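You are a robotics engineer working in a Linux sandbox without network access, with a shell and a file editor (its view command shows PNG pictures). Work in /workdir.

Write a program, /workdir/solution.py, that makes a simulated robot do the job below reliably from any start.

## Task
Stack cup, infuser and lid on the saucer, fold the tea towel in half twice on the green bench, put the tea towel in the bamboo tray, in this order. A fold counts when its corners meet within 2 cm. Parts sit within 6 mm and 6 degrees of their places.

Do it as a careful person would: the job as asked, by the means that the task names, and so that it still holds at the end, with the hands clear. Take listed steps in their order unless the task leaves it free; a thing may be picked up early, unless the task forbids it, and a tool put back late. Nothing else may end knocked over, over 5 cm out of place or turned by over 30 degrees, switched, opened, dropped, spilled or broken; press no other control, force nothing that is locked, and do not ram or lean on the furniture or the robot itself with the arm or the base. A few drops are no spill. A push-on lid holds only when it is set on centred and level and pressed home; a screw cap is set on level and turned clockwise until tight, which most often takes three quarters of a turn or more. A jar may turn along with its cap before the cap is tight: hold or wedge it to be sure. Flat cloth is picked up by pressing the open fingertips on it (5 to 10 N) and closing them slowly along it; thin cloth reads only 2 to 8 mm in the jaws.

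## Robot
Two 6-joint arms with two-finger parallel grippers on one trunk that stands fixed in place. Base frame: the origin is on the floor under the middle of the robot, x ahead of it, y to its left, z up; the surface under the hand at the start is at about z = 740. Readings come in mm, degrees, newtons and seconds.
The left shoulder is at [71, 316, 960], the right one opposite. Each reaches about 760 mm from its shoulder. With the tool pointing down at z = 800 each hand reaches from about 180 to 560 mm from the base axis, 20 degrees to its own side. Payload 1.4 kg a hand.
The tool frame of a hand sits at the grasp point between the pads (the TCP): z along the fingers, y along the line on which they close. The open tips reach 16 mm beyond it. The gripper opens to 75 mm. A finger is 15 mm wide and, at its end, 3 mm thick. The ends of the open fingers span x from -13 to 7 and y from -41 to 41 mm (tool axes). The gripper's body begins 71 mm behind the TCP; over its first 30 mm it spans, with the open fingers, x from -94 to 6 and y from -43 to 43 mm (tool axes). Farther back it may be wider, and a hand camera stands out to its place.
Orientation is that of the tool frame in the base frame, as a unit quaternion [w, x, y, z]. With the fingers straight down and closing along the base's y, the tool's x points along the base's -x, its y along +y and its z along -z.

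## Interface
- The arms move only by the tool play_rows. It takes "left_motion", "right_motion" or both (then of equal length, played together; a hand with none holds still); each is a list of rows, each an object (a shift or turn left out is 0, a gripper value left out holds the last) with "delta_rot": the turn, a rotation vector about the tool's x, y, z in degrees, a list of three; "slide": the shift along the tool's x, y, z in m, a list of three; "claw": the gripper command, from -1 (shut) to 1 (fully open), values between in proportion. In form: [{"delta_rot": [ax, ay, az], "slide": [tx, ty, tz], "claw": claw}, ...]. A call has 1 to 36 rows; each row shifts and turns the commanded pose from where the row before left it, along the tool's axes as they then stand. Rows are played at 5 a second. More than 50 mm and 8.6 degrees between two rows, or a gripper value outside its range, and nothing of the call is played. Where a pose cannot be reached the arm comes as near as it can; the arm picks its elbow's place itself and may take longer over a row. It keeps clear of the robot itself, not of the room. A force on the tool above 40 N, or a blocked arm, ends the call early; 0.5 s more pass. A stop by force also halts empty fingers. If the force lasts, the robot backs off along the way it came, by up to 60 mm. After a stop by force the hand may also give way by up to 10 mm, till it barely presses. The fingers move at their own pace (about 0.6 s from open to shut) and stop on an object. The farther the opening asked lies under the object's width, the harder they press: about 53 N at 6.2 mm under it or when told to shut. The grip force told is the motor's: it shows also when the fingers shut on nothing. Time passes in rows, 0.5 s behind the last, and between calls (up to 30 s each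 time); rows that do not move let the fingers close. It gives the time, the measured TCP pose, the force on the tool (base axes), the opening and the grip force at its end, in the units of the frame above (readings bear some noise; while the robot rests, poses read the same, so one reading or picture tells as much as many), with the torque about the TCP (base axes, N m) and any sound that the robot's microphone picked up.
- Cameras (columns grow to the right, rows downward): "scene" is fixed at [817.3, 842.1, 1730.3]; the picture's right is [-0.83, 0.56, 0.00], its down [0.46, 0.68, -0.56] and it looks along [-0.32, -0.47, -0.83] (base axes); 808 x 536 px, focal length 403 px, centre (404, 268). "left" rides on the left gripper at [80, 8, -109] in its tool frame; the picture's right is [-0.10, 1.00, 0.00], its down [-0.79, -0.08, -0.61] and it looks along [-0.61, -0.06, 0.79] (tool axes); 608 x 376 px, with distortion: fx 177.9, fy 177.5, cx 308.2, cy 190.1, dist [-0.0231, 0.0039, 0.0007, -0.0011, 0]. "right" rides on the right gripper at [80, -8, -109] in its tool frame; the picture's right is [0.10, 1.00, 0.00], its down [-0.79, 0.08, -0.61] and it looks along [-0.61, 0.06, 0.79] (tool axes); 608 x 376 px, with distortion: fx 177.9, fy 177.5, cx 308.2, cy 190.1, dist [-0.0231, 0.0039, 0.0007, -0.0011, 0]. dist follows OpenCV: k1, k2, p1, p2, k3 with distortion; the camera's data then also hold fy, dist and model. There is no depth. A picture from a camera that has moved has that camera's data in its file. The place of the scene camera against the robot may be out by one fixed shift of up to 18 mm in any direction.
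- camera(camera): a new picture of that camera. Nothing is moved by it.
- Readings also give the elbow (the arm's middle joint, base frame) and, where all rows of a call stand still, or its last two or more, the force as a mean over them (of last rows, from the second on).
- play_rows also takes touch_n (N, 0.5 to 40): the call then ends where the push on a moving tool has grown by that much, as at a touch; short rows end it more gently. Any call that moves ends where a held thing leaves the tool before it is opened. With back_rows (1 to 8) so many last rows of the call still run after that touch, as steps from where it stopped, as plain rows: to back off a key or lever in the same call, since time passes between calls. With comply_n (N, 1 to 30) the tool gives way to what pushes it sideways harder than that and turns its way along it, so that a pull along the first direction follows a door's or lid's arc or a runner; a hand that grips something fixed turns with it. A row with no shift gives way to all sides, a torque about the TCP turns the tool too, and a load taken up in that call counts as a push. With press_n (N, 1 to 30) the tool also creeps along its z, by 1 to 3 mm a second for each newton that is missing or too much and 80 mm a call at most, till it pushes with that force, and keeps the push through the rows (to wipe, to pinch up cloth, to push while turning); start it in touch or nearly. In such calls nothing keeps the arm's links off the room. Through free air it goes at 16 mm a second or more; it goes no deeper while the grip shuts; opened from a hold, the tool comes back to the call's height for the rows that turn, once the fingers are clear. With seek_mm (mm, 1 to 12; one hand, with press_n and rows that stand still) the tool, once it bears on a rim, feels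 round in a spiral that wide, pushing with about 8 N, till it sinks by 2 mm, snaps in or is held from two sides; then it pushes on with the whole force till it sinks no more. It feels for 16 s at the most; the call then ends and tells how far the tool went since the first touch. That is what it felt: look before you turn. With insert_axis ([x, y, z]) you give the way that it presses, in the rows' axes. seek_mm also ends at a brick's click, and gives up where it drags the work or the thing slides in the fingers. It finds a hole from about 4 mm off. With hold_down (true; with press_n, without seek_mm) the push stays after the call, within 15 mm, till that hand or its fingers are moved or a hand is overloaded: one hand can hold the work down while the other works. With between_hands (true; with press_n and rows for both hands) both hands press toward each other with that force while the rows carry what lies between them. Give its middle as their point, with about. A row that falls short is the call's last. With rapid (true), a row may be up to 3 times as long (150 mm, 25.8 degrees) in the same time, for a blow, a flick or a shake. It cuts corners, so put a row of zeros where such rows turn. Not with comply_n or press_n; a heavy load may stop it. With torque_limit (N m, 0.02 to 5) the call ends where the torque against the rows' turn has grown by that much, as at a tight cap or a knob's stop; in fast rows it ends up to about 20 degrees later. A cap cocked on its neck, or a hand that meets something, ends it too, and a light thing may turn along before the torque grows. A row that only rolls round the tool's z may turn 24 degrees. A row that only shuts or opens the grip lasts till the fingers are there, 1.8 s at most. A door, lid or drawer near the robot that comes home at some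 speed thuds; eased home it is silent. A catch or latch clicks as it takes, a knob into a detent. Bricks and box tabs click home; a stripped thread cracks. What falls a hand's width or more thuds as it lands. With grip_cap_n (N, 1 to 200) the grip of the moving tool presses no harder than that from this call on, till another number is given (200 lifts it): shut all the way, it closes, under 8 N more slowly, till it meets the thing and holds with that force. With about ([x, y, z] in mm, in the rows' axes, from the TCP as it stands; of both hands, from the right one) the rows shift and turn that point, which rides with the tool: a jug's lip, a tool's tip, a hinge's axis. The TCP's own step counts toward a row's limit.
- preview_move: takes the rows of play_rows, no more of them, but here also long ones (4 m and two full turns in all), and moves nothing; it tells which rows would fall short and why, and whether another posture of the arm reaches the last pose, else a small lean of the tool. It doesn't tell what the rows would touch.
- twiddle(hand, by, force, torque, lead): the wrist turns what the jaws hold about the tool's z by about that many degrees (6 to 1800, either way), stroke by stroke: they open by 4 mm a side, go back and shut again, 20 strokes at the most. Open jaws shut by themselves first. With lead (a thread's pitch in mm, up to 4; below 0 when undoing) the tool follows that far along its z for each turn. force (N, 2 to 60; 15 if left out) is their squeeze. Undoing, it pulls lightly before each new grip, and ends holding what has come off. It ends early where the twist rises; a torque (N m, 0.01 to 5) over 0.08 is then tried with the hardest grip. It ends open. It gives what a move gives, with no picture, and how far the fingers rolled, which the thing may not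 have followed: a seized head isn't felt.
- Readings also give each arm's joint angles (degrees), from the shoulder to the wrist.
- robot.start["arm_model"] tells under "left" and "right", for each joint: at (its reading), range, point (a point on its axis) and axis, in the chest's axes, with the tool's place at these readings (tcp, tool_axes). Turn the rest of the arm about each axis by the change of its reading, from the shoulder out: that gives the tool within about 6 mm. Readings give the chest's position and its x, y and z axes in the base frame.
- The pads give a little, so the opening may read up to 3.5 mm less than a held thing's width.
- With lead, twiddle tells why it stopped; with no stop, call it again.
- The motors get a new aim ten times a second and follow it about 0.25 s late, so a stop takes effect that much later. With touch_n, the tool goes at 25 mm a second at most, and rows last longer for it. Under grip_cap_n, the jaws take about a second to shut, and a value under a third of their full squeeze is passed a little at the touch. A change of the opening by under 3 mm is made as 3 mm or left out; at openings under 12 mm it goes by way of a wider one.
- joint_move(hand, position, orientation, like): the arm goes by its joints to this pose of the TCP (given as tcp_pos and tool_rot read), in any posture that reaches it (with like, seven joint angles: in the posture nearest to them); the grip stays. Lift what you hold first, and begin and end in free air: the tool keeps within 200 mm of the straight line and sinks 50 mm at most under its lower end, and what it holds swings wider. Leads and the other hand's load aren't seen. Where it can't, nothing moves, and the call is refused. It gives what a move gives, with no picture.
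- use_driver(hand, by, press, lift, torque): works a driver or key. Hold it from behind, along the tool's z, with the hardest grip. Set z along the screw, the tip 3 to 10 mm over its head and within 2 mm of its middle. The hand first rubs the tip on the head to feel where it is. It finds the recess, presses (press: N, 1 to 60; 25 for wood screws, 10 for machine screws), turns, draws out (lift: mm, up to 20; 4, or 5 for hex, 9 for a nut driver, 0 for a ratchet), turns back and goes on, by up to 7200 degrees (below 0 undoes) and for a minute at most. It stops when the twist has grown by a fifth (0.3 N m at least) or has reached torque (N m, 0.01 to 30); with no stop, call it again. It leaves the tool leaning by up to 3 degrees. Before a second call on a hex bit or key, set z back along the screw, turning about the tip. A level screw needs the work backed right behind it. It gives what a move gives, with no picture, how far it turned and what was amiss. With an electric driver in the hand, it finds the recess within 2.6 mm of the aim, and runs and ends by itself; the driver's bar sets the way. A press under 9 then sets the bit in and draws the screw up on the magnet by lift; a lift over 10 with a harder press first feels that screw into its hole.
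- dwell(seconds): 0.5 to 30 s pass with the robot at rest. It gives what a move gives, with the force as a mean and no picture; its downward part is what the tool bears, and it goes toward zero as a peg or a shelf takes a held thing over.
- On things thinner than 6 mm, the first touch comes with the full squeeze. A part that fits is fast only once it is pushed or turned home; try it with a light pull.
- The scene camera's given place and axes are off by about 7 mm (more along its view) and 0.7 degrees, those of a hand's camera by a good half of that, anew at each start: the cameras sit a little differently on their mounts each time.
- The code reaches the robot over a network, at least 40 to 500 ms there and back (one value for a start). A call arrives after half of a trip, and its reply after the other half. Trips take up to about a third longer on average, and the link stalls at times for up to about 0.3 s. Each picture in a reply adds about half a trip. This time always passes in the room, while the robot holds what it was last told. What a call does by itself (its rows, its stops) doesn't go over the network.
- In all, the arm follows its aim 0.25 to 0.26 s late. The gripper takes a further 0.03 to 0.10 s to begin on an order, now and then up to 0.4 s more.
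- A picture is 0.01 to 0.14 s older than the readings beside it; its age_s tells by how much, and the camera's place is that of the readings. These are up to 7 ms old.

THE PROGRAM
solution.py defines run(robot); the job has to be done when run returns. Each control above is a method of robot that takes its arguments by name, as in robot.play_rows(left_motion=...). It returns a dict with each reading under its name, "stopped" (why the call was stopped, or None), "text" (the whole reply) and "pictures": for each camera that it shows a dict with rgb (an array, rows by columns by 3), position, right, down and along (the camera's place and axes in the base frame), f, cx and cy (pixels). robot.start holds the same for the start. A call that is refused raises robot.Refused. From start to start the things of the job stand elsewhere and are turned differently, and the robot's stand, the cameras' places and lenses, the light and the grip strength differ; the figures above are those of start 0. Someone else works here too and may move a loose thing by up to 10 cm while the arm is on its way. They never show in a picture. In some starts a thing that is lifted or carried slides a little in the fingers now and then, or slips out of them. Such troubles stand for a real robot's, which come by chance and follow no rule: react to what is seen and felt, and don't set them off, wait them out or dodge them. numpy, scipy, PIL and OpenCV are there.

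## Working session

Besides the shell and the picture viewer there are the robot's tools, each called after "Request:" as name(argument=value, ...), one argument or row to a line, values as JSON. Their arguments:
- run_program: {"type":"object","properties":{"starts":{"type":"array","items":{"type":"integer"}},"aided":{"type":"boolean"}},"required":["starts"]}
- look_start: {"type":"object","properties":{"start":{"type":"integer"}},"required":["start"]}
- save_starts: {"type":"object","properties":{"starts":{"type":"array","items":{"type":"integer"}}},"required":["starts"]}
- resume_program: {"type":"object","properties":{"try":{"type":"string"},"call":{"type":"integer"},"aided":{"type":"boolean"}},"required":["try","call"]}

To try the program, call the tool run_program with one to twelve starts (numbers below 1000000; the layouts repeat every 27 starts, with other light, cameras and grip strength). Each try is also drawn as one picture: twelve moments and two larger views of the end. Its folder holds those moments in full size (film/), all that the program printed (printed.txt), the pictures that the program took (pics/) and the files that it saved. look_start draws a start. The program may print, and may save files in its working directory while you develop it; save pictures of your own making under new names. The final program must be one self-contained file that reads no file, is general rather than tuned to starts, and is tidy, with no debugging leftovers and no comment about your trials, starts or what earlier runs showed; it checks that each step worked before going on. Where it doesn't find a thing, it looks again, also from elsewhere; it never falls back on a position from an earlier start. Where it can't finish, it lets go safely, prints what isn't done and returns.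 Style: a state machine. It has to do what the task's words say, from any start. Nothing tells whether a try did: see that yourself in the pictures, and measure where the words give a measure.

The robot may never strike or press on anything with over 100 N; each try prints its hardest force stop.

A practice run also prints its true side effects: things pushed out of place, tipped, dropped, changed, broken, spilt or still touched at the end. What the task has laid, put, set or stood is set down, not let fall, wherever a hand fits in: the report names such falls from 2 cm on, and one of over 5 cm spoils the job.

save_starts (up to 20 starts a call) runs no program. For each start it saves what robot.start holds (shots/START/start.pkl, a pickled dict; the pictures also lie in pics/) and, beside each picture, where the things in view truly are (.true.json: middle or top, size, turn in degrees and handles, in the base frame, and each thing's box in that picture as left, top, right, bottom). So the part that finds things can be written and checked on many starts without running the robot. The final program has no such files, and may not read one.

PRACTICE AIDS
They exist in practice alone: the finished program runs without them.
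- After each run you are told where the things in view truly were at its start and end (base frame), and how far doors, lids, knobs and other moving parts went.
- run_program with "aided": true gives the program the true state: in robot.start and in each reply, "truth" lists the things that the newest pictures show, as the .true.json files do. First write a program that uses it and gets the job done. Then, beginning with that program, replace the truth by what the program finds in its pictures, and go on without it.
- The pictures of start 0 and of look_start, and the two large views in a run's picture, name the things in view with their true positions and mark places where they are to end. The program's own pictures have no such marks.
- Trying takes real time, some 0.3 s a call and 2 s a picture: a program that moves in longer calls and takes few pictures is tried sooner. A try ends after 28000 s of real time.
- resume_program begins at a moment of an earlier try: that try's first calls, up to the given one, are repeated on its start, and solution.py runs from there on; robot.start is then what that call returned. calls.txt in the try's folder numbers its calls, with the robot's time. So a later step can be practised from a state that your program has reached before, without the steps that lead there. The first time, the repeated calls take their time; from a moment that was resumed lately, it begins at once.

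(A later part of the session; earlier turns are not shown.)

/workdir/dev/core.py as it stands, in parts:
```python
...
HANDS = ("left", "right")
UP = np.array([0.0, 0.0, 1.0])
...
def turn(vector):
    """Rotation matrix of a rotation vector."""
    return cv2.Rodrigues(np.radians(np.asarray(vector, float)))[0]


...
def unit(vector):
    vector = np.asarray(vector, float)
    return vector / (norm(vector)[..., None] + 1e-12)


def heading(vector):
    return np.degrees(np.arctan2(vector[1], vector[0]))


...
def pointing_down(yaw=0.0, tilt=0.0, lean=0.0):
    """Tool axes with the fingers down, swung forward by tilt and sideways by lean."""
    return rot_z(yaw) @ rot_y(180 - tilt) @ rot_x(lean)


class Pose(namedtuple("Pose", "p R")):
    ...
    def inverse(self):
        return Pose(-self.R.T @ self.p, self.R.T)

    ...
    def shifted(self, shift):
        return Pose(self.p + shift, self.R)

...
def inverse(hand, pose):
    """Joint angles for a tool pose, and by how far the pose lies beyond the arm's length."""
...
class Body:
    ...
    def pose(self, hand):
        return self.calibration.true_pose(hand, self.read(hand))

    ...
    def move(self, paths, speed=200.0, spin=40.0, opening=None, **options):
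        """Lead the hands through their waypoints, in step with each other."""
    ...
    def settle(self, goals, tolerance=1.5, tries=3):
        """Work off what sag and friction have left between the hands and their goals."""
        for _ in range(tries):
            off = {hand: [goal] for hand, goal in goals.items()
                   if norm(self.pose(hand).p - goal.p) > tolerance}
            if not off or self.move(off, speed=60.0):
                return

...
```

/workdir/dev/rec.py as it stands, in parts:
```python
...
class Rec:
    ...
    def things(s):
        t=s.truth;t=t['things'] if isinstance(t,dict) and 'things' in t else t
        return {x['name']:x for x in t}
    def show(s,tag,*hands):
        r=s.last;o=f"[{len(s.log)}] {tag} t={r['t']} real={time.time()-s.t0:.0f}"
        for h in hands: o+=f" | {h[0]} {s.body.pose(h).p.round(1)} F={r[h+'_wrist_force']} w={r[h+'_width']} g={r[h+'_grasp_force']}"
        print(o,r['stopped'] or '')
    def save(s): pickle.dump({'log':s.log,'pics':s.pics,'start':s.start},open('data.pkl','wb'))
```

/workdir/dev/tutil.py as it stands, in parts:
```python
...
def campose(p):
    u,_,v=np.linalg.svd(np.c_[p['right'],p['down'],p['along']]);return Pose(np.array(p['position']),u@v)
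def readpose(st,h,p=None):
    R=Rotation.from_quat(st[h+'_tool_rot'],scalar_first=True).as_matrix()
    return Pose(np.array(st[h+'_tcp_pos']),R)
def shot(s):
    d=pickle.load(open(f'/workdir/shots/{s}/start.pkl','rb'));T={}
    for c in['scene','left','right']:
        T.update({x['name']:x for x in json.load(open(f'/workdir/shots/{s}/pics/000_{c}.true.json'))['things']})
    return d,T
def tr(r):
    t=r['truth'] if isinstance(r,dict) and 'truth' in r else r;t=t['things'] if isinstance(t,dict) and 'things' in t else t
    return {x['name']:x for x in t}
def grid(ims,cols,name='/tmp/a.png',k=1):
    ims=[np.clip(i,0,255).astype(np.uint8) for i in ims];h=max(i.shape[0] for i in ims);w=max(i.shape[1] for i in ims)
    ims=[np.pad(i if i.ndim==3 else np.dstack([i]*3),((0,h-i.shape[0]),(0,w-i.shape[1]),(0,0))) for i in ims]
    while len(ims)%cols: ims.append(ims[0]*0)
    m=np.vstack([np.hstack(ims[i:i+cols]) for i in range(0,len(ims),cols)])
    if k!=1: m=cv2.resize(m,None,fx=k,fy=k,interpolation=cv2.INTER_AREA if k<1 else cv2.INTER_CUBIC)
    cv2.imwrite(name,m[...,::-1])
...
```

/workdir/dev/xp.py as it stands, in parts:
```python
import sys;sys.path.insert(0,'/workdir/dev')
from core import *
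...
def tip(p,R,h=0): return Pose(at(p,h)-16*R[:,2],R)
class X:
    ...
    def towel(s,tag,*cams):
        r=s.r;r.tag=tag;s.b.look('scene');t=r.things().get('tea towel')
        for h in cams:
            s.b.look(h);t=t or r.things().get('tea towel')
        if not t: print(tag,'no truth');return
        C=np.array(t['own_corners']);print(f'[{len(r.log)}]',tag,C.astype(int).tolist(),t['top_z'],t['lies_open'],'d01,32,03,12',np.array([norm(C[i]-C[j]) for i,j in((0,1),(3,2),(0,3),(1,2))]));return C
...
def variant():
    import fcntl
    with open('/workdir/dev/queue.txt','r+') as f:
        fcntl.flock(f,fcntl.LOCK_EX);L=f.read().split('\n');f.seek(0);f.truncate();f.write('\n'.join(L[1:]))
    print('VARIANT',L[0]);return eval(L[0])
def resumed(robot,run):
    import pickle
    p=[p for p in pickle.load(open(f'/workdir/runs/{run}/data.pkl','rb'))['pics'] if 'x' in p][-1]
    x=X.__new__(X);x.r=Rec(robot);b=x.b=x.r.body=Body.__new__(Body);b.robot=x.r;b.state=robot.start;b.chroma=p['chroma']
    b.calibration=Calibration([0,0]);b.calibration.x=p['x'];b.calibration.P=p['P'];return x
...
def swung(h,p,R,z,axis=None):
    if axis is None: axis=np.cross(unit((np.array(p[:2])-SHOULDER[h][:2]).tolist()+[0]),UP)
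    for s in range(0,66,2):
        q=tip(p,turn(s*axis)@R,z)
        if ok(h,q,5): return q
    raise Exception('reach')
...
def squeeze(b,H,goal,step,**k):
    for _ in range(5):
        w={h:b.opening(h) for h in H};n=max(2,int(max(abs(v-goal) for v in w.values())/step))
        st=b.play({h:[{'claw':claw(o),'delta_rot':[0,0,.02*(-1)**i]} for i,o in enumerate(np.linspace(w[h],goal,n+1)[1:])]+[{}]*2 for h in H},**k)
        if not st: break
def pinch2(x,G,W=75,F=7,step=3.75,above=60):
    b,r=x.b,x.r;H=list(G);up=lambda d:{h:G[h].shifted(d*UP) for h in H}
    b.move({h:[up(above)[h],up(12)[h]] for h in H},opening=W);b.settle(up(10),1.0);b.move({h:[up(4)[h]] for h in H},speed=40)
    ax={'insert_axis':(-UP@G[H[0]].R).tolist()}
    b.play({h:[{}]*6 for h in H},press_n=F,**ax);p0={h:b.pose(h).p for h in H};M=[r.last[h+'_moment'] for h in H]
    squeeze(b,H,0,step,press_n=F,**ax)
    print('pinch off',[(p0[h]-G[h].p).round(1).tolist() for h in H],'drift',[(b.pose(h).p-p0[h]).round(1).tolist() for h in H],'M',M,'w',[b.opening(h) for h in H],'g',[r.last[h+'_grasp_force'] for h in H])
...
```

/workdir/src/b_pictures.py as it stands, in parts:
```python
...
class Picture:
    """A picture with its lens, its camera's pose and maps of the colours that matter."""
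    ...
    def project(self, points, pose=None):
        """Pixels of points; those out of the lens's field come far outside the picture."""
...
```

View /tmp/b.png

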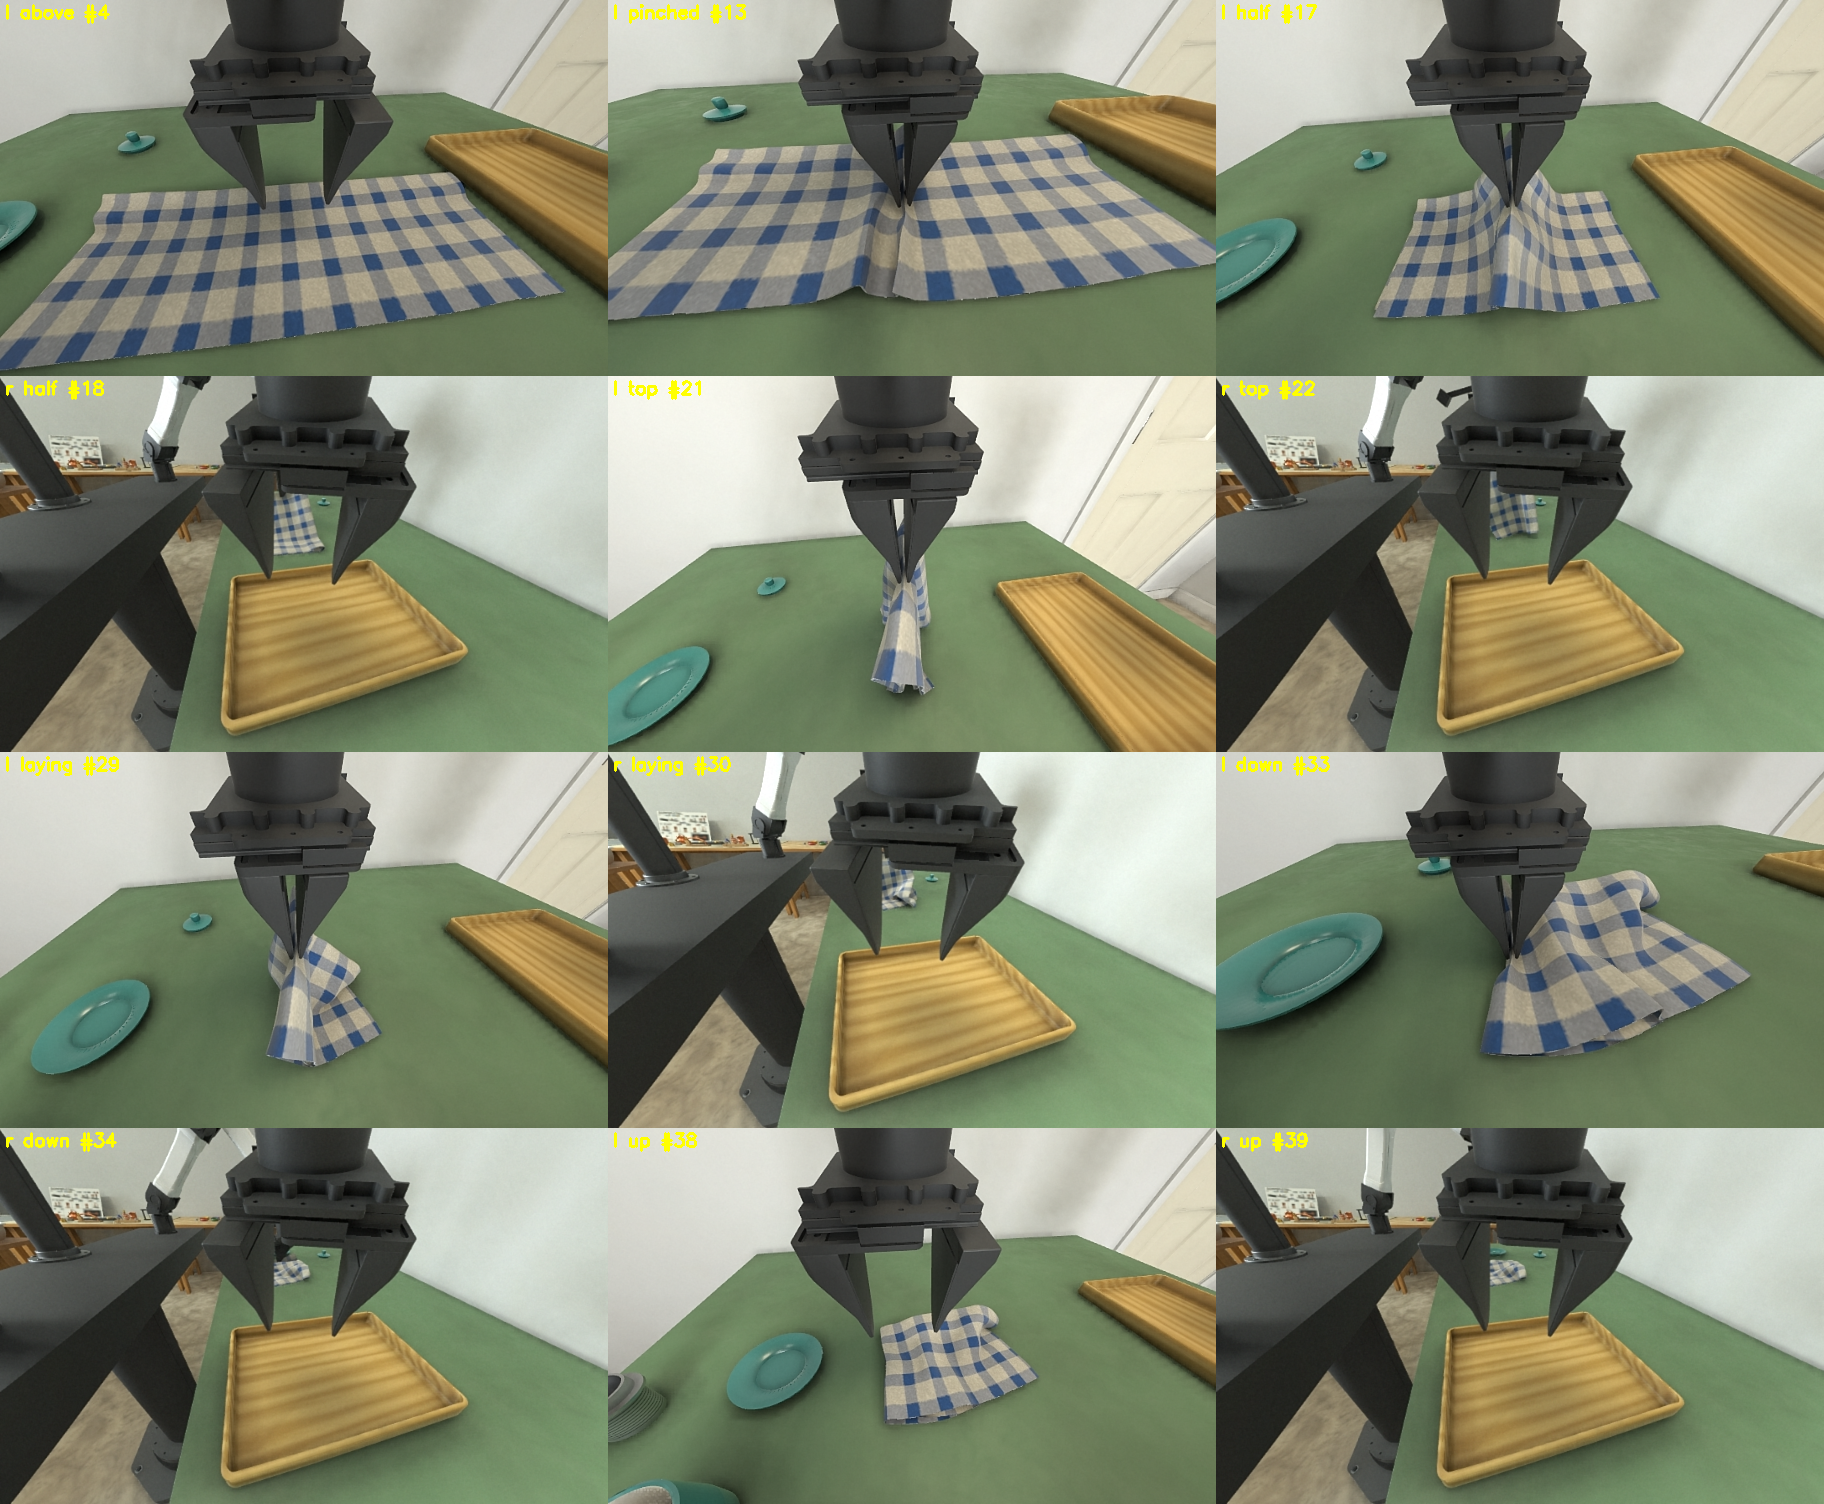

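View /tmp/a.png

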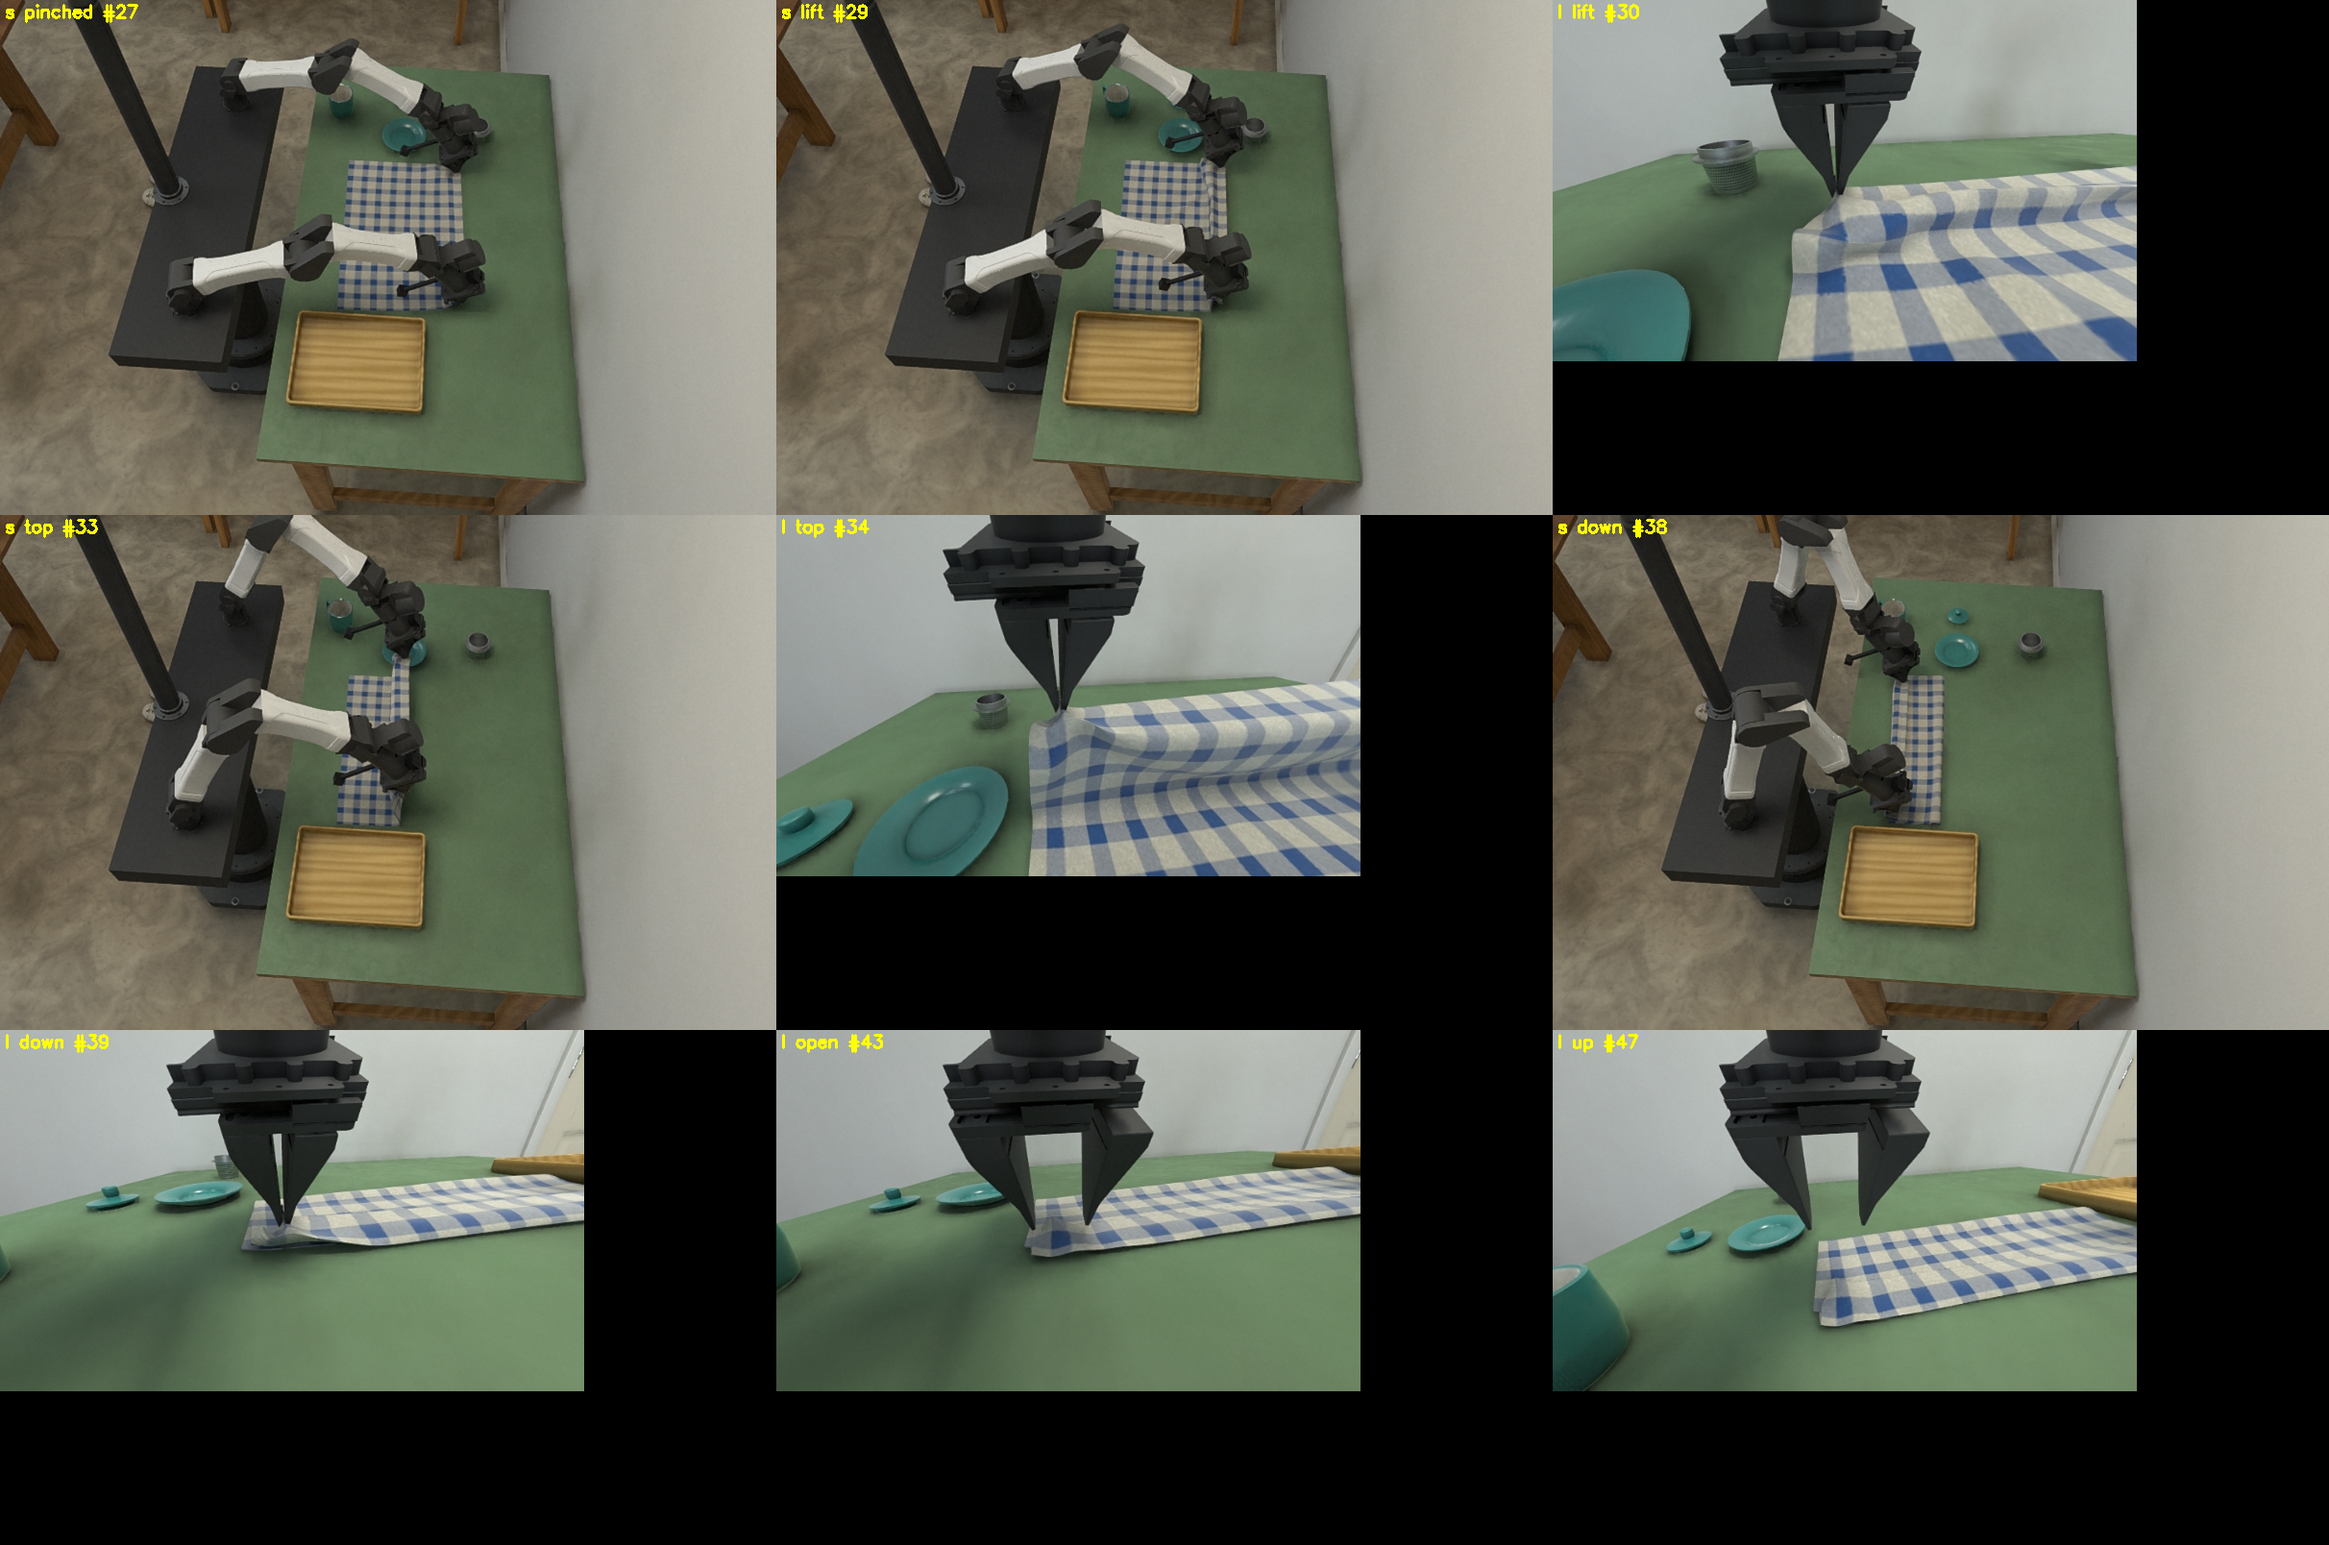

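```bash
cd /workdir; tail -8 runs/015_start0/calls.txt | cut -c1-200; wc -l runs/015_start0/calls.txt; python3 - <<'E'
import sys;sys.path.insert(0,'dev')
from xp import *
from tutil import shot
for s in range(27):
    d,T=shot(s)
    try:
        g=lambda n:np.array(T[n].get('centre',T[n].get('top')))[:2].round().astype(int).tolist()
        print(s,'bench',g('green bench'),'towel',g('tea towel'),round(T['tea towel'].get('yaw',0)),'saucer',g('saucer'),'cup',g('infuser cup'),'inf',g('steel infuser'),'lid',g('cup lid'))
    except Exception as e: print(s,e,list(T))
E
```

```text
51 77.3 s camera
52 82.6 s play_rows
53 83.0 s camera
54 83.6 s camera
55 90.9 s play_rows
56 92.7 s play_rows
57 93.1 s camera
58 93.7 s camera
58 runs/015_start0/calls.txt
0 bench [595, 50] towel [421, 46] 0 saucer [477, 398] cup [308, 425] inf [432, 558] lid [693, 327]
1 bench [495, -50] towel [337, -52] 0 saucer [372, 409] cup [217, 299] inf [336, 251] lid [661, 382]
2 bench [545, 50] towel [424, 60] 0 saucer [454, 390] cup [258, 361] inf [590, 336] lid [391, 543]
3 bench [545, 0] towel [471, 16] 0 saucer [475, 334] cup [268, 405] inf [715, 350] lid [452, 471]
4 bench [545, -200] towel [385, -203] 0 saucer [438, 134] cup [281, 247] inf [660, 63] lid [560, 215]
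5 bench [595, 50] towel [427, 63] 0 saucer [473, 415] cup [319, 376] inf [652, 495] lid [688, 261]
6 bench [545, -50] towel [429, -55] 0 saucer [333, 410] cup [327, 246] inf [656, 260] lid [629, 418]
7 bench [545, 50] towel [452, 55] 0 saucer [441, 368] cup [276, 360] inf [682, 299] lid [537, 513]
8 bench [545, -50] towel [397, -30] 0 saucer [486, 256] cup [264, 371] inf [743, 234] lid [476, 386]
9 bench [495, 0] towel [351, 26] 0 saucer [403, 325] cup [216, 439] inf [615, 293] lid [432, 503]
10 bench [595, 0] towel [443, 15] 0 saucer [479, 338] cup [338, 399] inf [713, 211] lid [514, 471]
11 bench [495, -50] towel [336, -20] 0 saucer [363, 295] cup [215, 260] inf [627, 168] lid [457, 450]
12 bench [545, -100] towel [390, -107] 0 saucer [291, 284] cup [503, 393] inf [667, 73] lid [657, 306]
13 bench [595, -50] towel [490, -48] 0 saucer [355, 435] cup [320, 268] inf [667, 305] lid [548, 328]
14 bench [595, 0] towel [417, 13] 0 saucer [454, 385] cup [322, 310] inf [652, 352] lid [570, 512]
15 bench [495, -50] towel [341, -21] 0 saucer [374, 298] cup [215, 325] inf [579, 139] lid [489, 474]
16 bench [595, 0] towel [507, -9] 0 saucer [516, 313] cup [318, 414] inf [720, 327] lid [512, 450]
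17 bench [545, 0] towel [378, -3] 0 saucer [460, 343] cup [242, 377] inf [599, 383] lid [731, 358]
18 bench [545, -100] towel [397, -108] 0 saucer [483, 215] cup [241, 248] inf [700, 361] lid [716, 233]
19 bench [545, -50] towel [376, -59] 0 saucer [400, 442] cup [330, 254] inf [613, 257] lid [542, 420]
20 bench [495, -50] towel [378, -42] 0 saucer [359, 265] cup [213, 267] inf [640, 184] lid [363, 417]
21 bench [595, -100] towel [460, -95] 0 saucer [493, 241] cup [328, 221] inf [675, 129] lid [557, 397]
22 bench [545, 0] towel [459, 31] 0 saucer [382, 490] cup [291, 305] inf [534, 354] lid [660, 500]
23 bench [645, -150] towel [510, -145] 0 saucer [557, 174] cup [374, 231] inf [737, 51] lid [531, 325]
24 bench [595, -100] towel [445, -90] 0 saucer [469, 238] cup [326, 282] inf [615, 227] lid [602, 385]
25 bench [545, -50] towel [387, -21] 0 saucer [457, 272] cup [269, 379] inf [635, 170] lid [646, 341]
26 bench [495, -100] towel [336, -110] 0 saucer [366, 341] cup [212, 256] inf [593, 196] lid [615, 346]
```

```bash
cd /workdir
cat > solution.py <<'E'
import sys;sys.path.insert(0,'/workdir/dev')
from xp import *
def run(robot):
    x=resumed(robot,'008_start0');b,r=x.b,x.r;V=variant()
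    try:
        C=x.towel('start');O=np.array(r.things()['tea towel']['corners']);print(O)
        A=(C[0]+C[1])/2;B=(C[2]+C[3])/2;ey=unit(B-A);ey[2]=0;ex=np.cross(ey,UP);yaw=heading(ex);m=(A+B)/2
        wide=((O-m)@ex).max();print('wide',wide)
        RL=pointing_down(yaw,V['tl']);RR=pointing_down(yaw+90,V['tr'])
        pL=m+V['u']*ex;pR=m+(wide-15)*ex
        b.move({'left':[Pose(np.array([330,400,920.]),pointing_down(-40,20))],'right':[Pose(np.array([450,-250,900.]),RR)]})
        pinch2(x,{'left':tip(pL,RL)});C=x.towel('pinched');print('leaves',(C-b.pose('left').p)@ey)
        print(b.move({'right':[tip(pR,RR,70)]},opening=55));print(b.move({'right':[tip(pR,RR,8)]},speed=80));b.settle({'right':tip(pR,RR,4)},1.0);r.show('spine',*HANDS);print(r.last['text'][:300])
        x.towel('spine',*HANDS)
        squeeze(b,['right'],0,8);r.show('shut',*HANDS);x.towel('shut',*HANDS)
        def P(v,z,t=0,dx=0,k=1):
            return {'left':swung('left',pL+v*ey+dx*ex,turn(t*ex)@RL,z,-ey),'right':swung('right',pR+v*ey+dx*ex,turn(t*ex)@RR,z+k*V['dz'],-ey)}
        def go(L,**k):
            Q=[P(*a) for a in L];st=b.move({h:[q[h] for q in Q] for h in HANDS},**k);r.show('go',*HANDS)
        go([(0,60,0,0,.5),(0,130,0,-20),(0,205,0,-40)],speed=100);x.towel('top',*HANDS)
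        go([(-50,200,5,-40),(-110,165,10,-40),(-160,110,15,-40,.7),(-195,50,25,-40,.3),(-215,14,30,-40,0),(-235,10,30,-40,0)],speed=100);x.towel('down',*HANDS)
        squeeze(b,HANDS,50,10)
        b.move({h:[b.pose(h).shifted(40*UP-25*ey),b.pose(h).shifted(120*UP)] for h in HANDS},speed=150);r.show('up',*HANDS)
        C=x.towel('fold2',*HANDS)
    finally: r.save()
E
cat > dev/queue.txt <<'E'
dict(u=25,tl=35,tr=15,dz=25)
E
cat > /tmp/v4.py <<'E'
# v4 RUNS items cols : small crops; item = cam:tag
import sys;sys.path.insert(0,'/workdir/dev')
from tutil import *
ims=[]
for run in sys.argv[1].split(','):
    import glob
    run=glob.glob(f'/workdir/runs/{run}*')[0]
    d=pickle.load(open(f'{run}/data.pkl','rb'))
    for item in sys.argv[2].split(','):
        cam,tag=item.split(':')
        L=[p for p in d['pics'] if p['cam'][0]==cam and p['tag']==tag]
        if not L: ims.append(np.zeros((260,330,3)));continue
        p=L[-1];im=np.array(p['rgb']).astype(np.uint8)
        if cam=='s':
            t=tr(p['truth']).get('tea towel') if p['truth'] else None;c=Picture(p,campose(p)).project(np.array([t['centre']]))[0].astype(int) if t else np.array([400,268])
            im=np.pad(im,((100,100),(100,100),(0,0)))[c[1]+35:c[1]+165,c[0]+18:c[0]+183];im=cv2.resize(im,(330,260),interpolation=cv2.INTER_CUBIC)
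        else: im=np.ascontiguousarray(im[::-1,::-1][116:376,139:469])
        cv2.putText(im,f"{run.split('/')[-1][:3]} {cam} {tag}",(5,14),0,.5,(255,255,0),1);ims.append(im)
grid(ims,int(sys.argv[3]) if len(sys.argv)>3 else len(sys.argv[2].split(',')))
E
```

```text
(no output)
```

Request:
resume_program(
  try="008_start0",
  call=34,
  aided=true,
)

```text
start 0: the program crashed; ended at 85 s after 26 calls; force stops 0; side effects: tea towel is still touched; picture: runs/017_start0/film.png
truly, at the start (base frame, mm): saucer middle [477.0, 398.0, 748.0], turned -87.0 degrees; infuser cup middle [308.0, 425.0, 776.0], turned 109.0 degrees; steel infuser middle [432.0, 558.0, 769.0], turned 110.0 degrees; cup lid middle [693.0, 327.0, 755.0], turned -67.0 degrees; tea towel middle [421.0, 46.0, 741.0], its own corners [[256.0, -173.0, 741.0], [566.0, -190.0, 741.0], [589.0, 267.0, 741.0], [275.0, 281.0, 743.0]], 99% lying open; green bench top [595.0, 50.0, 740.0], turned -90.0 degrees; linen tray top [445.0, -320.0, 745.0], turned -90.0 degrees; bamboo tray middle [445.0, -320.0, 755.0], turned -90.0 degrees
truly, at the end (base frame, mm): saucer middle [477.0, 398.0, 748.0], turned -87.0 degrees; infuser cup middle [308.0, 425.0, 776.0], turned 109.0 degrees; steel infuser middle [432.0, 558.0, 769.0], turned 110.0 degrees; cup lid middle [693.0, 327.0, 755.0], turned -67.0 degrees; tea towel middle [379.0, 55.0, 839.0], its own corners [[289.0, 24.0, 742.0], [290.0, 26.0, 743.0], [302.0, 67.0, 741.0], [292.0, 55.0, 754.0]], 14% lying open; green bench top [595.0, 50.0, 740.0], turned -90.0 degrees; linen tray top [445.0, -320.0, 745.0], turned -90.0 degrees; bamboo tray middle [445.0, -320.0, 755.0], turned -90.0 degrees

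 [ 374.  276.  745.]
 [ 356. -178.  742.]]
wide 150.597682129177
pinch off [[2.1, -2.2, 7.3]] drift [[7.5, -3.2, 0.1]] M [[0.01, 0.03, -0.01]] w [4.2] g [53.6]
[10] pinched [[336, -144, 743], [340, -145, 741], [351, 230, 741], [338, 209, 744]] 776.0 0.45 d01,32,03,12 [  4.6  24.9 353.  375.2]
leaves [-189.6 -190.5  184.7  163.2]
None
None
[15] spine t=72.5 real=95 | l [393.4  43.4 760.4] F=[-1.7, 1.1, 8.6] w=4.2 g=53.5 | r [498.   29.4 785.7] F=[-1.7, -2.4, 0.6] w=55.4 g=0.0 
t: 72.5
left_tcp_pos: [386.5, 38.1, 760.5]
left_tool_rot: [0.312, 0.006, 0.949, -0.042]
left_wrist_force: [-1.7, 1.1, 8.6]
left_moment: [0.04, -0.13, 0.01]
left_width: 4.2
left_grasp_force: 53.5
left_joint angles: [43.2, 33.5, 0.0, 121.7, -6.4, 110.2, 36.8]
left_elbow: [181.2, 187.0, 1180.1]
right_t
[18] spine [[336, -144, 743], [340, -145, 741], [351, 230, 741], [338, 209, 744]] 776.0 0.45 d01,32,03,12 [  4.6  24.9 353.  375.2]
[19] shut t=77.4 real=120 | l [393.7  43.8 761.1] F=[-1.6, 0.8, 7.5] w=4.2 g=52.8 | r [497.6  29.4 785.2] F=[-1.5, -1.0, 0.1] w=0.0 g=40.6 
[22] shut [[336, -144, 743], [340, -145, 741], [351, 230, 741], [338, 209, 744]] 776.0 0.45 d01,32,03,12 [  4.6  24.9 353.  375.2]
[23] go t=82.7 real=137 | l [343.3  52.2 947.8] F=[1.0, -0.6, -2.0] w=3.9 g=53.1 | r [459.3  40.3 983.3] F=[4.1, 4.3, 1.3] w=0.0 g=41.0 
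[26] top [[289, 24, 742], [290, 26, 743], [302, 67, 741], [292, 55, 754]] 962.0 0.14 d01,32,03,12 [ 2.4 20.3 33.4 42.8]
Traceback (most recent call last):
  File "solution.py", line 21, in run
    go([(-50,200,5,-40),(-110,165,10,-40),(-160,110,15,-40,.7),(-195,50,25,-40,.3),(-215,14,30,-40,0),(-235,10,30,-40,0)],speed=100);x.towel('down',*HANDS)
    ~~^^^^^^^^^^^^^^^^^^^^^^^^^^^^^^^^^^^^^^^^^^^^^^^^^^^^^^^^^^^^^^^^^^^^^^^^^^^^^^^^^^^^^^^^^^^^^^^^^^^^^^^^^^^^^^^^^^^^^^^^^^^^^^
  File "solution.py", line 19, in go
    Q=[P(*a) for a in L];st=b.move({h:[q[h] for q in Q] for h in HANDS},**k);r.show('go',*HANDS)
       ~^^^^
  File "solution.py", line 17, in P
    return {'left':swung('left',pL+v*ey+dx*ex,turn(t*ex)@RL,z,-ey),'right':swung('right',pR+v*ey+dx*ex,turn(t*ex)@RR,z+k*V['dz'],-ey)}
                   ~~~~~^^^^^^^^^^^^^^^^^^^^^^^^^^^^^^^^^^^^^^^^^^
  File "/workdir/dev/xp.py", line 63, in swung
    raise Exception('reach')
Exception: reach
```

```bash
cd /workdir; python3 - <<'E'
import pickle
d=pickle.load(open('runs/017_start0/data.pkl','rb'))
for i in (10,11,12,13,14):
    n,k,r,t=d['log'][i]
    txt=r.get('text','');print(i+1,n,[l for l in txt.split('\n') if not l.startswith(('left_','right_','chest','truth'))][:4],r.get('right_tcp_pos'))
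E
python3 /tmp/v4.py 017 s:spine,l:spine,r:spine,s:top,l:top,r:top 3
```

```text
11 play_rows ['t: 67.7', "right hand out of reach, approached as far as the arm can: row 8 (row 8: the arm can't take that pose from this posture; short by 27.0 mm and 0.0 degrees)", "right joints allow a turn about the tool's z of: [0.0, -60.0]"] [493.2, 12.5, 838.5]
12 play_rows ['t: 69.0', "right hand out of reach, approached as far as the arm can: row 2 (row 2: the arm can't take that pose from this posture; short by 6.0 mm and 0.0 degrees)", "right joints allow a turn about the tool's z of: [0.0, 0.0]"] [491.1, 18.6, 808.0]
13 play_rows ['t: 70.2', "right hand out of reach, approached as far as the arm can: row 2 (row 2: the arm can't take that pose from this posture; short by 12.0 mm and 0.0 degrees)", "right joints allow a turn about the tool's z of: [0.0, -60.0]"] [492.0, 21.0, 799.6]
14 play_rows ['t: 71.5', "right hand out of reach, approached as far as the arm can: row 2 (row 2: the arm can't take that pose from this posture; short by 12.0 mm and 0.0 degrees)", "right joints allow a turn about the tool's z of: [0.0, -60.0]"] [491.4, 24.5, 791.4]
15 play_rows ['t: 72.5', "right hand out of reach, approached as far as the arm can: row 1 (row 1: the arm can't take that pose from this posture; short by 6.0 mm and 0.0 degrees)", "right joints allow a turn about the tool's z of: [0.0, -60.0]"] [493.4, 25.9, 784.9]
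```

View /tmp/a.png

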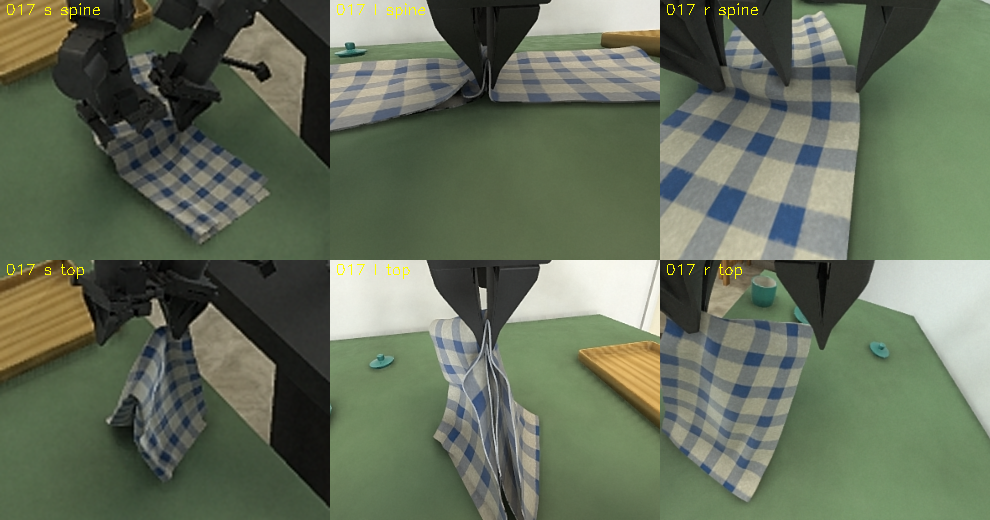

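```bash
cd /workdir; python3 - <<'E'
import sys;sys.path.insert(0,'dev')
from tutil import *
d=pickle.load(open('runs/017_start0/data.pkl','rb'))
for i in (10,11,12,13,14,22):
    n,k,r,t=d['log'][i]
    p=readpose(r,'right');print(r['right_joint angles'],inverse('right',p),p.p,'left',r['left_tcp_pos'],r['left_joint angles'])
print(inverse('right',Pose(np.array([493,26,760.]),p.R)))
print(d['log'][22][2]['text'][-600:])
E
```

```text
[35.1, 74.8, 0.0, 16.6, 79.2, 76.1, -51.8] (array([ 35.09,  73.47,  19.26,  77.75,  76.02, -51.77]), np.float64(-0.5947447104886692)) [493.2  12.5 838.5] left [386.5, 38.1, 760.5] [43.2, 33.5, 0.0, 121.7, -6.5, 110.2, 36.8]
[35.8, 77.5, 0.0, 18.0, 76.0, 76.2, -51.1] (array([ 35.78,  77.16,  18.77,  75.56,  76.19, -51.06]), np.float64(-0.492049581439403)) [491.1  18.6 808. ] left [386.6, 38.1, 760.5] [43.2, 33.5, 0.0, 121.7, -6.5, 110.2, 36.8]
[35.9, 78.3, 0.0, 18.5, 74.6, 76.2, -50.9] (array([ 35.92,  78.45,  18.07,  74.81,  76.2 , -50.9 ]), np.float64(-0.36423242648203313)) [492.   21.  799.6] left [386.5, 38.1, 760.5] [43.2, 33.5, 0.0, 121.7, -6.5, 110.2, 36.8]
[36.2, 79.4, 0.0, 18.0, 73.8, 76.2, -50.6] (array([ 36.26,  79.95,  16.89,  74.41,  76.25, -50.56]), np.float64(-0.19215201849675623)) [491.4  24.5 791.4] left [386.5, 38.1, 760.5] [43.2, 33.5, 0.0, 121.7, -6.4, 110.2, 36.8]
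[36.3, 80.2, 0.0, 17.9, 72.8, 76.6, -50.3] (array([ 36.35,  80.11,  18.06,  72.67,  76.57, -50.45]), np.float64(-0.36288343961069813)) [493.4  25.9 784.9] left [386.5, 38.1, 760.5] [43.2, 33.5, 0.0, 121.7, -6.4, 110.2, 36.8]
[43.4, 51.7, 0.0, 30.5, 77.3, 88.7, -46.8] (array([ 43.41,  51.53,  30.76,  77.1 ,  88.8 , -46.79]), np.float64(-5.668247223202798)) [456.   35.2 980.4] left [336.3, 49.4, 948.6] [46.2, 6.9, 0.0, 106.3, 41.7, 108.4, 40.2]
(array([ 39.79,  60.3 ,  65.49,  33.72,  87.53, -50.18]), np.float64(-51.675439936447276))
 angles: [46.2, 6.9, 0.0, 106.3, 41.7, 108.4, 40.2]
left_elbow: [95.8, 263.1, 1222.0]
right_tcp_pos: [456.0, 35.2, 980.4]
right_tool_rot: [-0.179, 0.698, -0.693, -0.005]
right_wrist_force: [4.1, 4.3, 1.3]
right_moment: [-0.02, 0.05, -0.01]
right_width: 0.0
right_grasp_force: 41.0
right_joint angles: [43.4, 51.7, 0.0, 30.5, 77.3, 88.7, -46.8]
right_elbow: [224.9, -144.0, 1124.1]
left joints allow a turn about the tool's z of: [0.0, -70.0]
right joints allow a turn about the tool's z of: [10.0, 0.0]
chest position: [0.1, 0.1, 959.9]
chest axes: [[1.0, 0.0, 0.0], [0.0, 1.0, 0.0], [0.0, 0.0, 1.0]]
```

```bash
cd /workdir; cat runs/012_start0/solution.py; cut -c1-230 runs/012_start0/printed.txt;  cut -c1-230 runs/013_start0/printed.txt; grep -h -A1 "pinch" runs/014*/printed.txt runs/016*/printed.txt | cut -c1-200
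```

```text
import sys;sys.path.insert(0,'/workdir/dev')
from xp import *
def run(robot):
    x=resumed(robot,'008_start0');b,r=x.b,x.r;V=variant()
    try:
        C=x.towel('start');A=(C[0]+C[1])/2;B=(C[2]+C[3])/2;ey=unit(B-A);ey[2]=0;ex=np.cross(ey,UP);yaw=heading(ex);L=norm(B-A)
        b.move({'right':[Pose(np.array([380,-300,900.]),pointing_down(0,20))],'left':[Pose(np.array([430,330,900.]),pointing_down(yaw,15))]})
        for v,u,W,F,n,tl in V:
            h='left' if v>-10 else 'right';tag=r.tag=f'v{v} u{u} W{W} F{F} n{n} t{tl}'
            G=tip((A+B)/2+u*ex+v*ey,pointing_down(yaw,tl));home=b.pose(h)
            b.move({h:[G.shifted(70*UP),G.shifted(12*UP)]},opening=W);b.move({h:[G.shifted(4*UP)]},speed=40)
            ax={'insert_axis':(-UP@G.R).tolist()}
            b.play({h:[{}]*6},press_n=F,**ax);print(tag,'M',r.last[h+'_moment'],end=' ');t0=r.last['t']
            for k in range(4):
                w=b.opening(h);st=b.play({h:[{'claw':claw(o),'delta_rot':[0,0,.02*(-1)**i]} for i,o in enumerate(np.linspace(w,0,max(2,int(n*w/W))+1)[1:])]+[{}]*2},press_n=F,**ax)
                print('w',b.opening(h),'g',r.last[h+'_grasp_force'],(st or '')[:45],end=' ')
                if not st: break
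            print('dt',round(r.last['t']-t0,1))
            b.move({h:[G.shifted(30*UP)]},speed=80);b.look(h);C1=np.array(r.things()['tea towel']['own_corners']);print('   lifted w',b.opening(h),'shrink T,U',round(norm(C[0]-C[3])-norm(C1[0]-C1[3])),round(norm(C[1]-C[2])-norm(C1[1]-C1[2])),'real',round(time.time()-r.t0))
            b.move({h:[G.shifted(3*UP)]},speed=80)
            b.play({h:[{}]*2+[{'claw':claw(o),'delta_rot':[0,0,.02*(-1)**i]} for i,o in enumerate(np.linspace(5,W,8))]},press_n=5,**ax)
            b.move({h:[G.shifted(70*UP),home]});b.look(h);C=np.array(r.things()['tea towel']['own_corners']);print('   after',norm(C[0]-C[3]).round(),norm(C[1]-C[2]).round())
    finally: r.save()
VARIANT [(-150,35,75,7,20,10),(0,78,75,7,20,10),(150,35,75,14,20,10),(-75,78,75,14,20,25),(75,35,75,4,20,25)]
[1] start [[356, -178, 742], [361, -179, 741], [381, 279, 741], [374, 276, 745]] 768.0 0.51 d01,32,03,12 [  5.2   8.6 454.4 458.4]
v-150 u35 W75 F7 n20 t10 M [0.04, 0.03, 0.01] w 12.2 g 0.4 stopped in row 17 (right hand): the held thin w 3.6 g 53.0  dt 9.7
   lifted w 3.6 shrink T,U 87 82 real 69
   after 407.0 426.0
v0 u78 W75 F7 n20 t10 M [0.33, 0.1, -0.02] w 2.9 g 53.7  dt 7.3
   lifted w 2.9 shrink T,U 30 19 real 158
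   after 397.0 425.0
v150 u35 W75 F14 n20 t10 M [-0.09, 0.0, 0.03] w 3.4 g 52.9  dt 5.3
   lifted w 3.4 shrink T,U 1 25 real 223
   after 395.0 410.0
v-75 u78 W75 F14 n20 t25 M [0.07, 0.04, 0.03] w 3.1 g 53.2  dt 5.7
   lifted w 3.1 shrink T,U 20 17 real 313
   after 380.0 398.0
v75 u35 W75 F4 n20 t25 M [0.05, 0.07, -0.02] w 3.1 g 22.5  dt 10.1
   lifted w 3.1 shrink T,U 31 34 real 406
   after 383.0 397.0
VARIANT [(-150,35,50,14,14,0),(0,78,75,7,3,10),(150,35,75,7,40,0),(-75,35,50,7,14,30),(75,78,75,4,20,0)]
[1] start [[356, -178, 742], [361, -179, 741], [381, 279, 741], [374, 276, 745]] 768.0 0.51 d01,32,03,12 [  5.2   8.6 454.4 458.4]
v-150 u35 W50 F14 n14 t0 M [0.02, -0.06, 0.02] w 34.6 g 0.7 stopped in row 4 (right hand): the held thing w 3.6 g 19.2  dt 10.6
   lifted w 3.4 shrink T,U 63 47 real 67
   after 424.0 424.0
v0 u78 W75 F7 n3 t10 M [-0.06, 0.02, 0.04] w 8.6 g 39.5  dt 3.1
   lifted w 7.0 shrink T,U 35 30 real 130
   after 421.0 426.0
v150 u35 W75 F7 n40 t0 M [0.23, -0.05, -0.03] w 23.1 g 2.6 stopped in row 27 (left hand): the held thing w 3.4 g 18.6  dt 14.4
   lifted w 3.4 shrink T,U 33 27 real 239
   after 419.0 425.0
v-75 u35 W50 F7 n14 t30 M [-0.04, 0.0, 0.0] w 7.5 g 0.6 stopped in row 11 (right hand): the held thin w 2.9 g 52.4  dt 7.1
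   lifted w 2.9 shrink T,U 30 33 real 320
   after 396.0 399.0
v75 u78 W75 F4 n20 t0 M [-0.02, 0.02, 0.0] w 3.1 g 37.6  dt 5.3
   lifted w 3.1 shrink T,U 25 18 real 391
   after 387.0 397.0
pinch off [[1.3, 1.3, 3.1]] drift [[-0.3, -0.9, -0.3]] M [[-0.31, 0.07, -0.03]] w [4.7] g [39.2]
[11] pinched [[338, -140, 743], [341, -141, 741], [348, 240, 741], [341, 233, 745]] 768.0 0.44 d01,32,03,12 [  3.7  10.7 373.  381.1]
leaves [-191.4 -192.3  188.6  181.4]
--
pinch off [[0.4, 0.0, 2.7]] drift [[-0.6, -2.5, 0.1]] M [[-0.2, 0.04, -0.03]] w [3.6] g [17.6]
[12] pinched [[357, -149, 742], [360, -150, 741], [381, 254, 741], [372, 240, 745]] 784.0 0.43 d01,32,03,12 [  3.3  17.1 389.3 404.5]
leaves [-196.5 -197.4  207.1  192.8]
```

```bash
cd /workdir; cat > solution.py <<'E'
import sys;sys.path.insert(0,'/workdir/dev')
from xp import *
def run(robot):
    x=resumed(robot,'008_start0');b,r=x.b,x.r;V=variant()
    try:
        C=x.towel('start');O=np.array(r.things()['tea towel']['corners'])
        A=(C[0]+C[1])/2;B=(C[2]+C[3])/2;ey=unit(B-A);ey[2]=0;ex=np.cross(ey,UP);yaw=heading(ex);m=(A+B)/2
        wide=((O-m)@ex).max()
        RL=pointing_down(yaw,V['tl']);RR=pointing_down(yaw+90,V['tr'])
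        pL=m+V['u']*ex;pR=m+(wide-15)*ex
        b.move({'left':[Pose(np.array([330,400,920.]),pointing_down(-40,20))],'right':[Pose(np.array([430,-250,900.]),RR)]})
        print(b.move({'right':[swung('right',pR,RR,70)]},opening=55));print(b.move({'right':[swung('right',pR,RR,8)]},speed=80));b.settle({'right':swung('right',pR,RR,4)},1.0);r.show('spine',*HANDS)
        x.towel('spine','right')
        squeeze(b,['right'],0,8);r.show('shut',*HANDS);x.towel('shut','right')
        pinch2(x,{'left':tip(pL,RL)},W=V['W'],F=V['F']);C=x.towel('pinched',*HANDS);print('leaves',(C-b.pose('left').p)@ey)
        def P(v,z,t=0,dx=0,k=1):
            return {'left':swung('left',pL+v*ey+dx*ex,turn(t/2*ex)@RL,z),'right':swung('right',pR+v*ey+dx*ex,turn(t*ex)@RR,z+k*V['dz'])}
        def go(L,**k):
            Q=[P(*a) for a in L];st=b.move({h:[q[h] for q in Q] for h in HANDS},**k);r.show('go',*HANDS)
        go([(0,60,0,0,.5),(20,130,0,-20),(70,215,0,-30)],speed=100);x.towel('top',*HANDS)
        go([(10,195,0,-30),(-50,160,0,-30),(-100,110,5,-30,.7),(-135,50,10,-30,.3),(-155,14,15,-30,0),(-175,10,15,-30,0)],speed=100);x.towel('down',*HANDS)
        squeeze(b,HANDS,50,10)
        b.move({h:[b.pose(h).shifted(40*UP-15*ey),b.pose(h).shifted(120*UP)] for h in HANDS},speed=150);r.show('up',*HANDS)
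        C=x.towel('fold2',*HANDS)
    finally: r.save()
E
cat > dev/queue.txt <<'E'
dict(u=25,tl=30,tr=30,dz=25,W=60,F=14)
E
```

```text
(no output)
```

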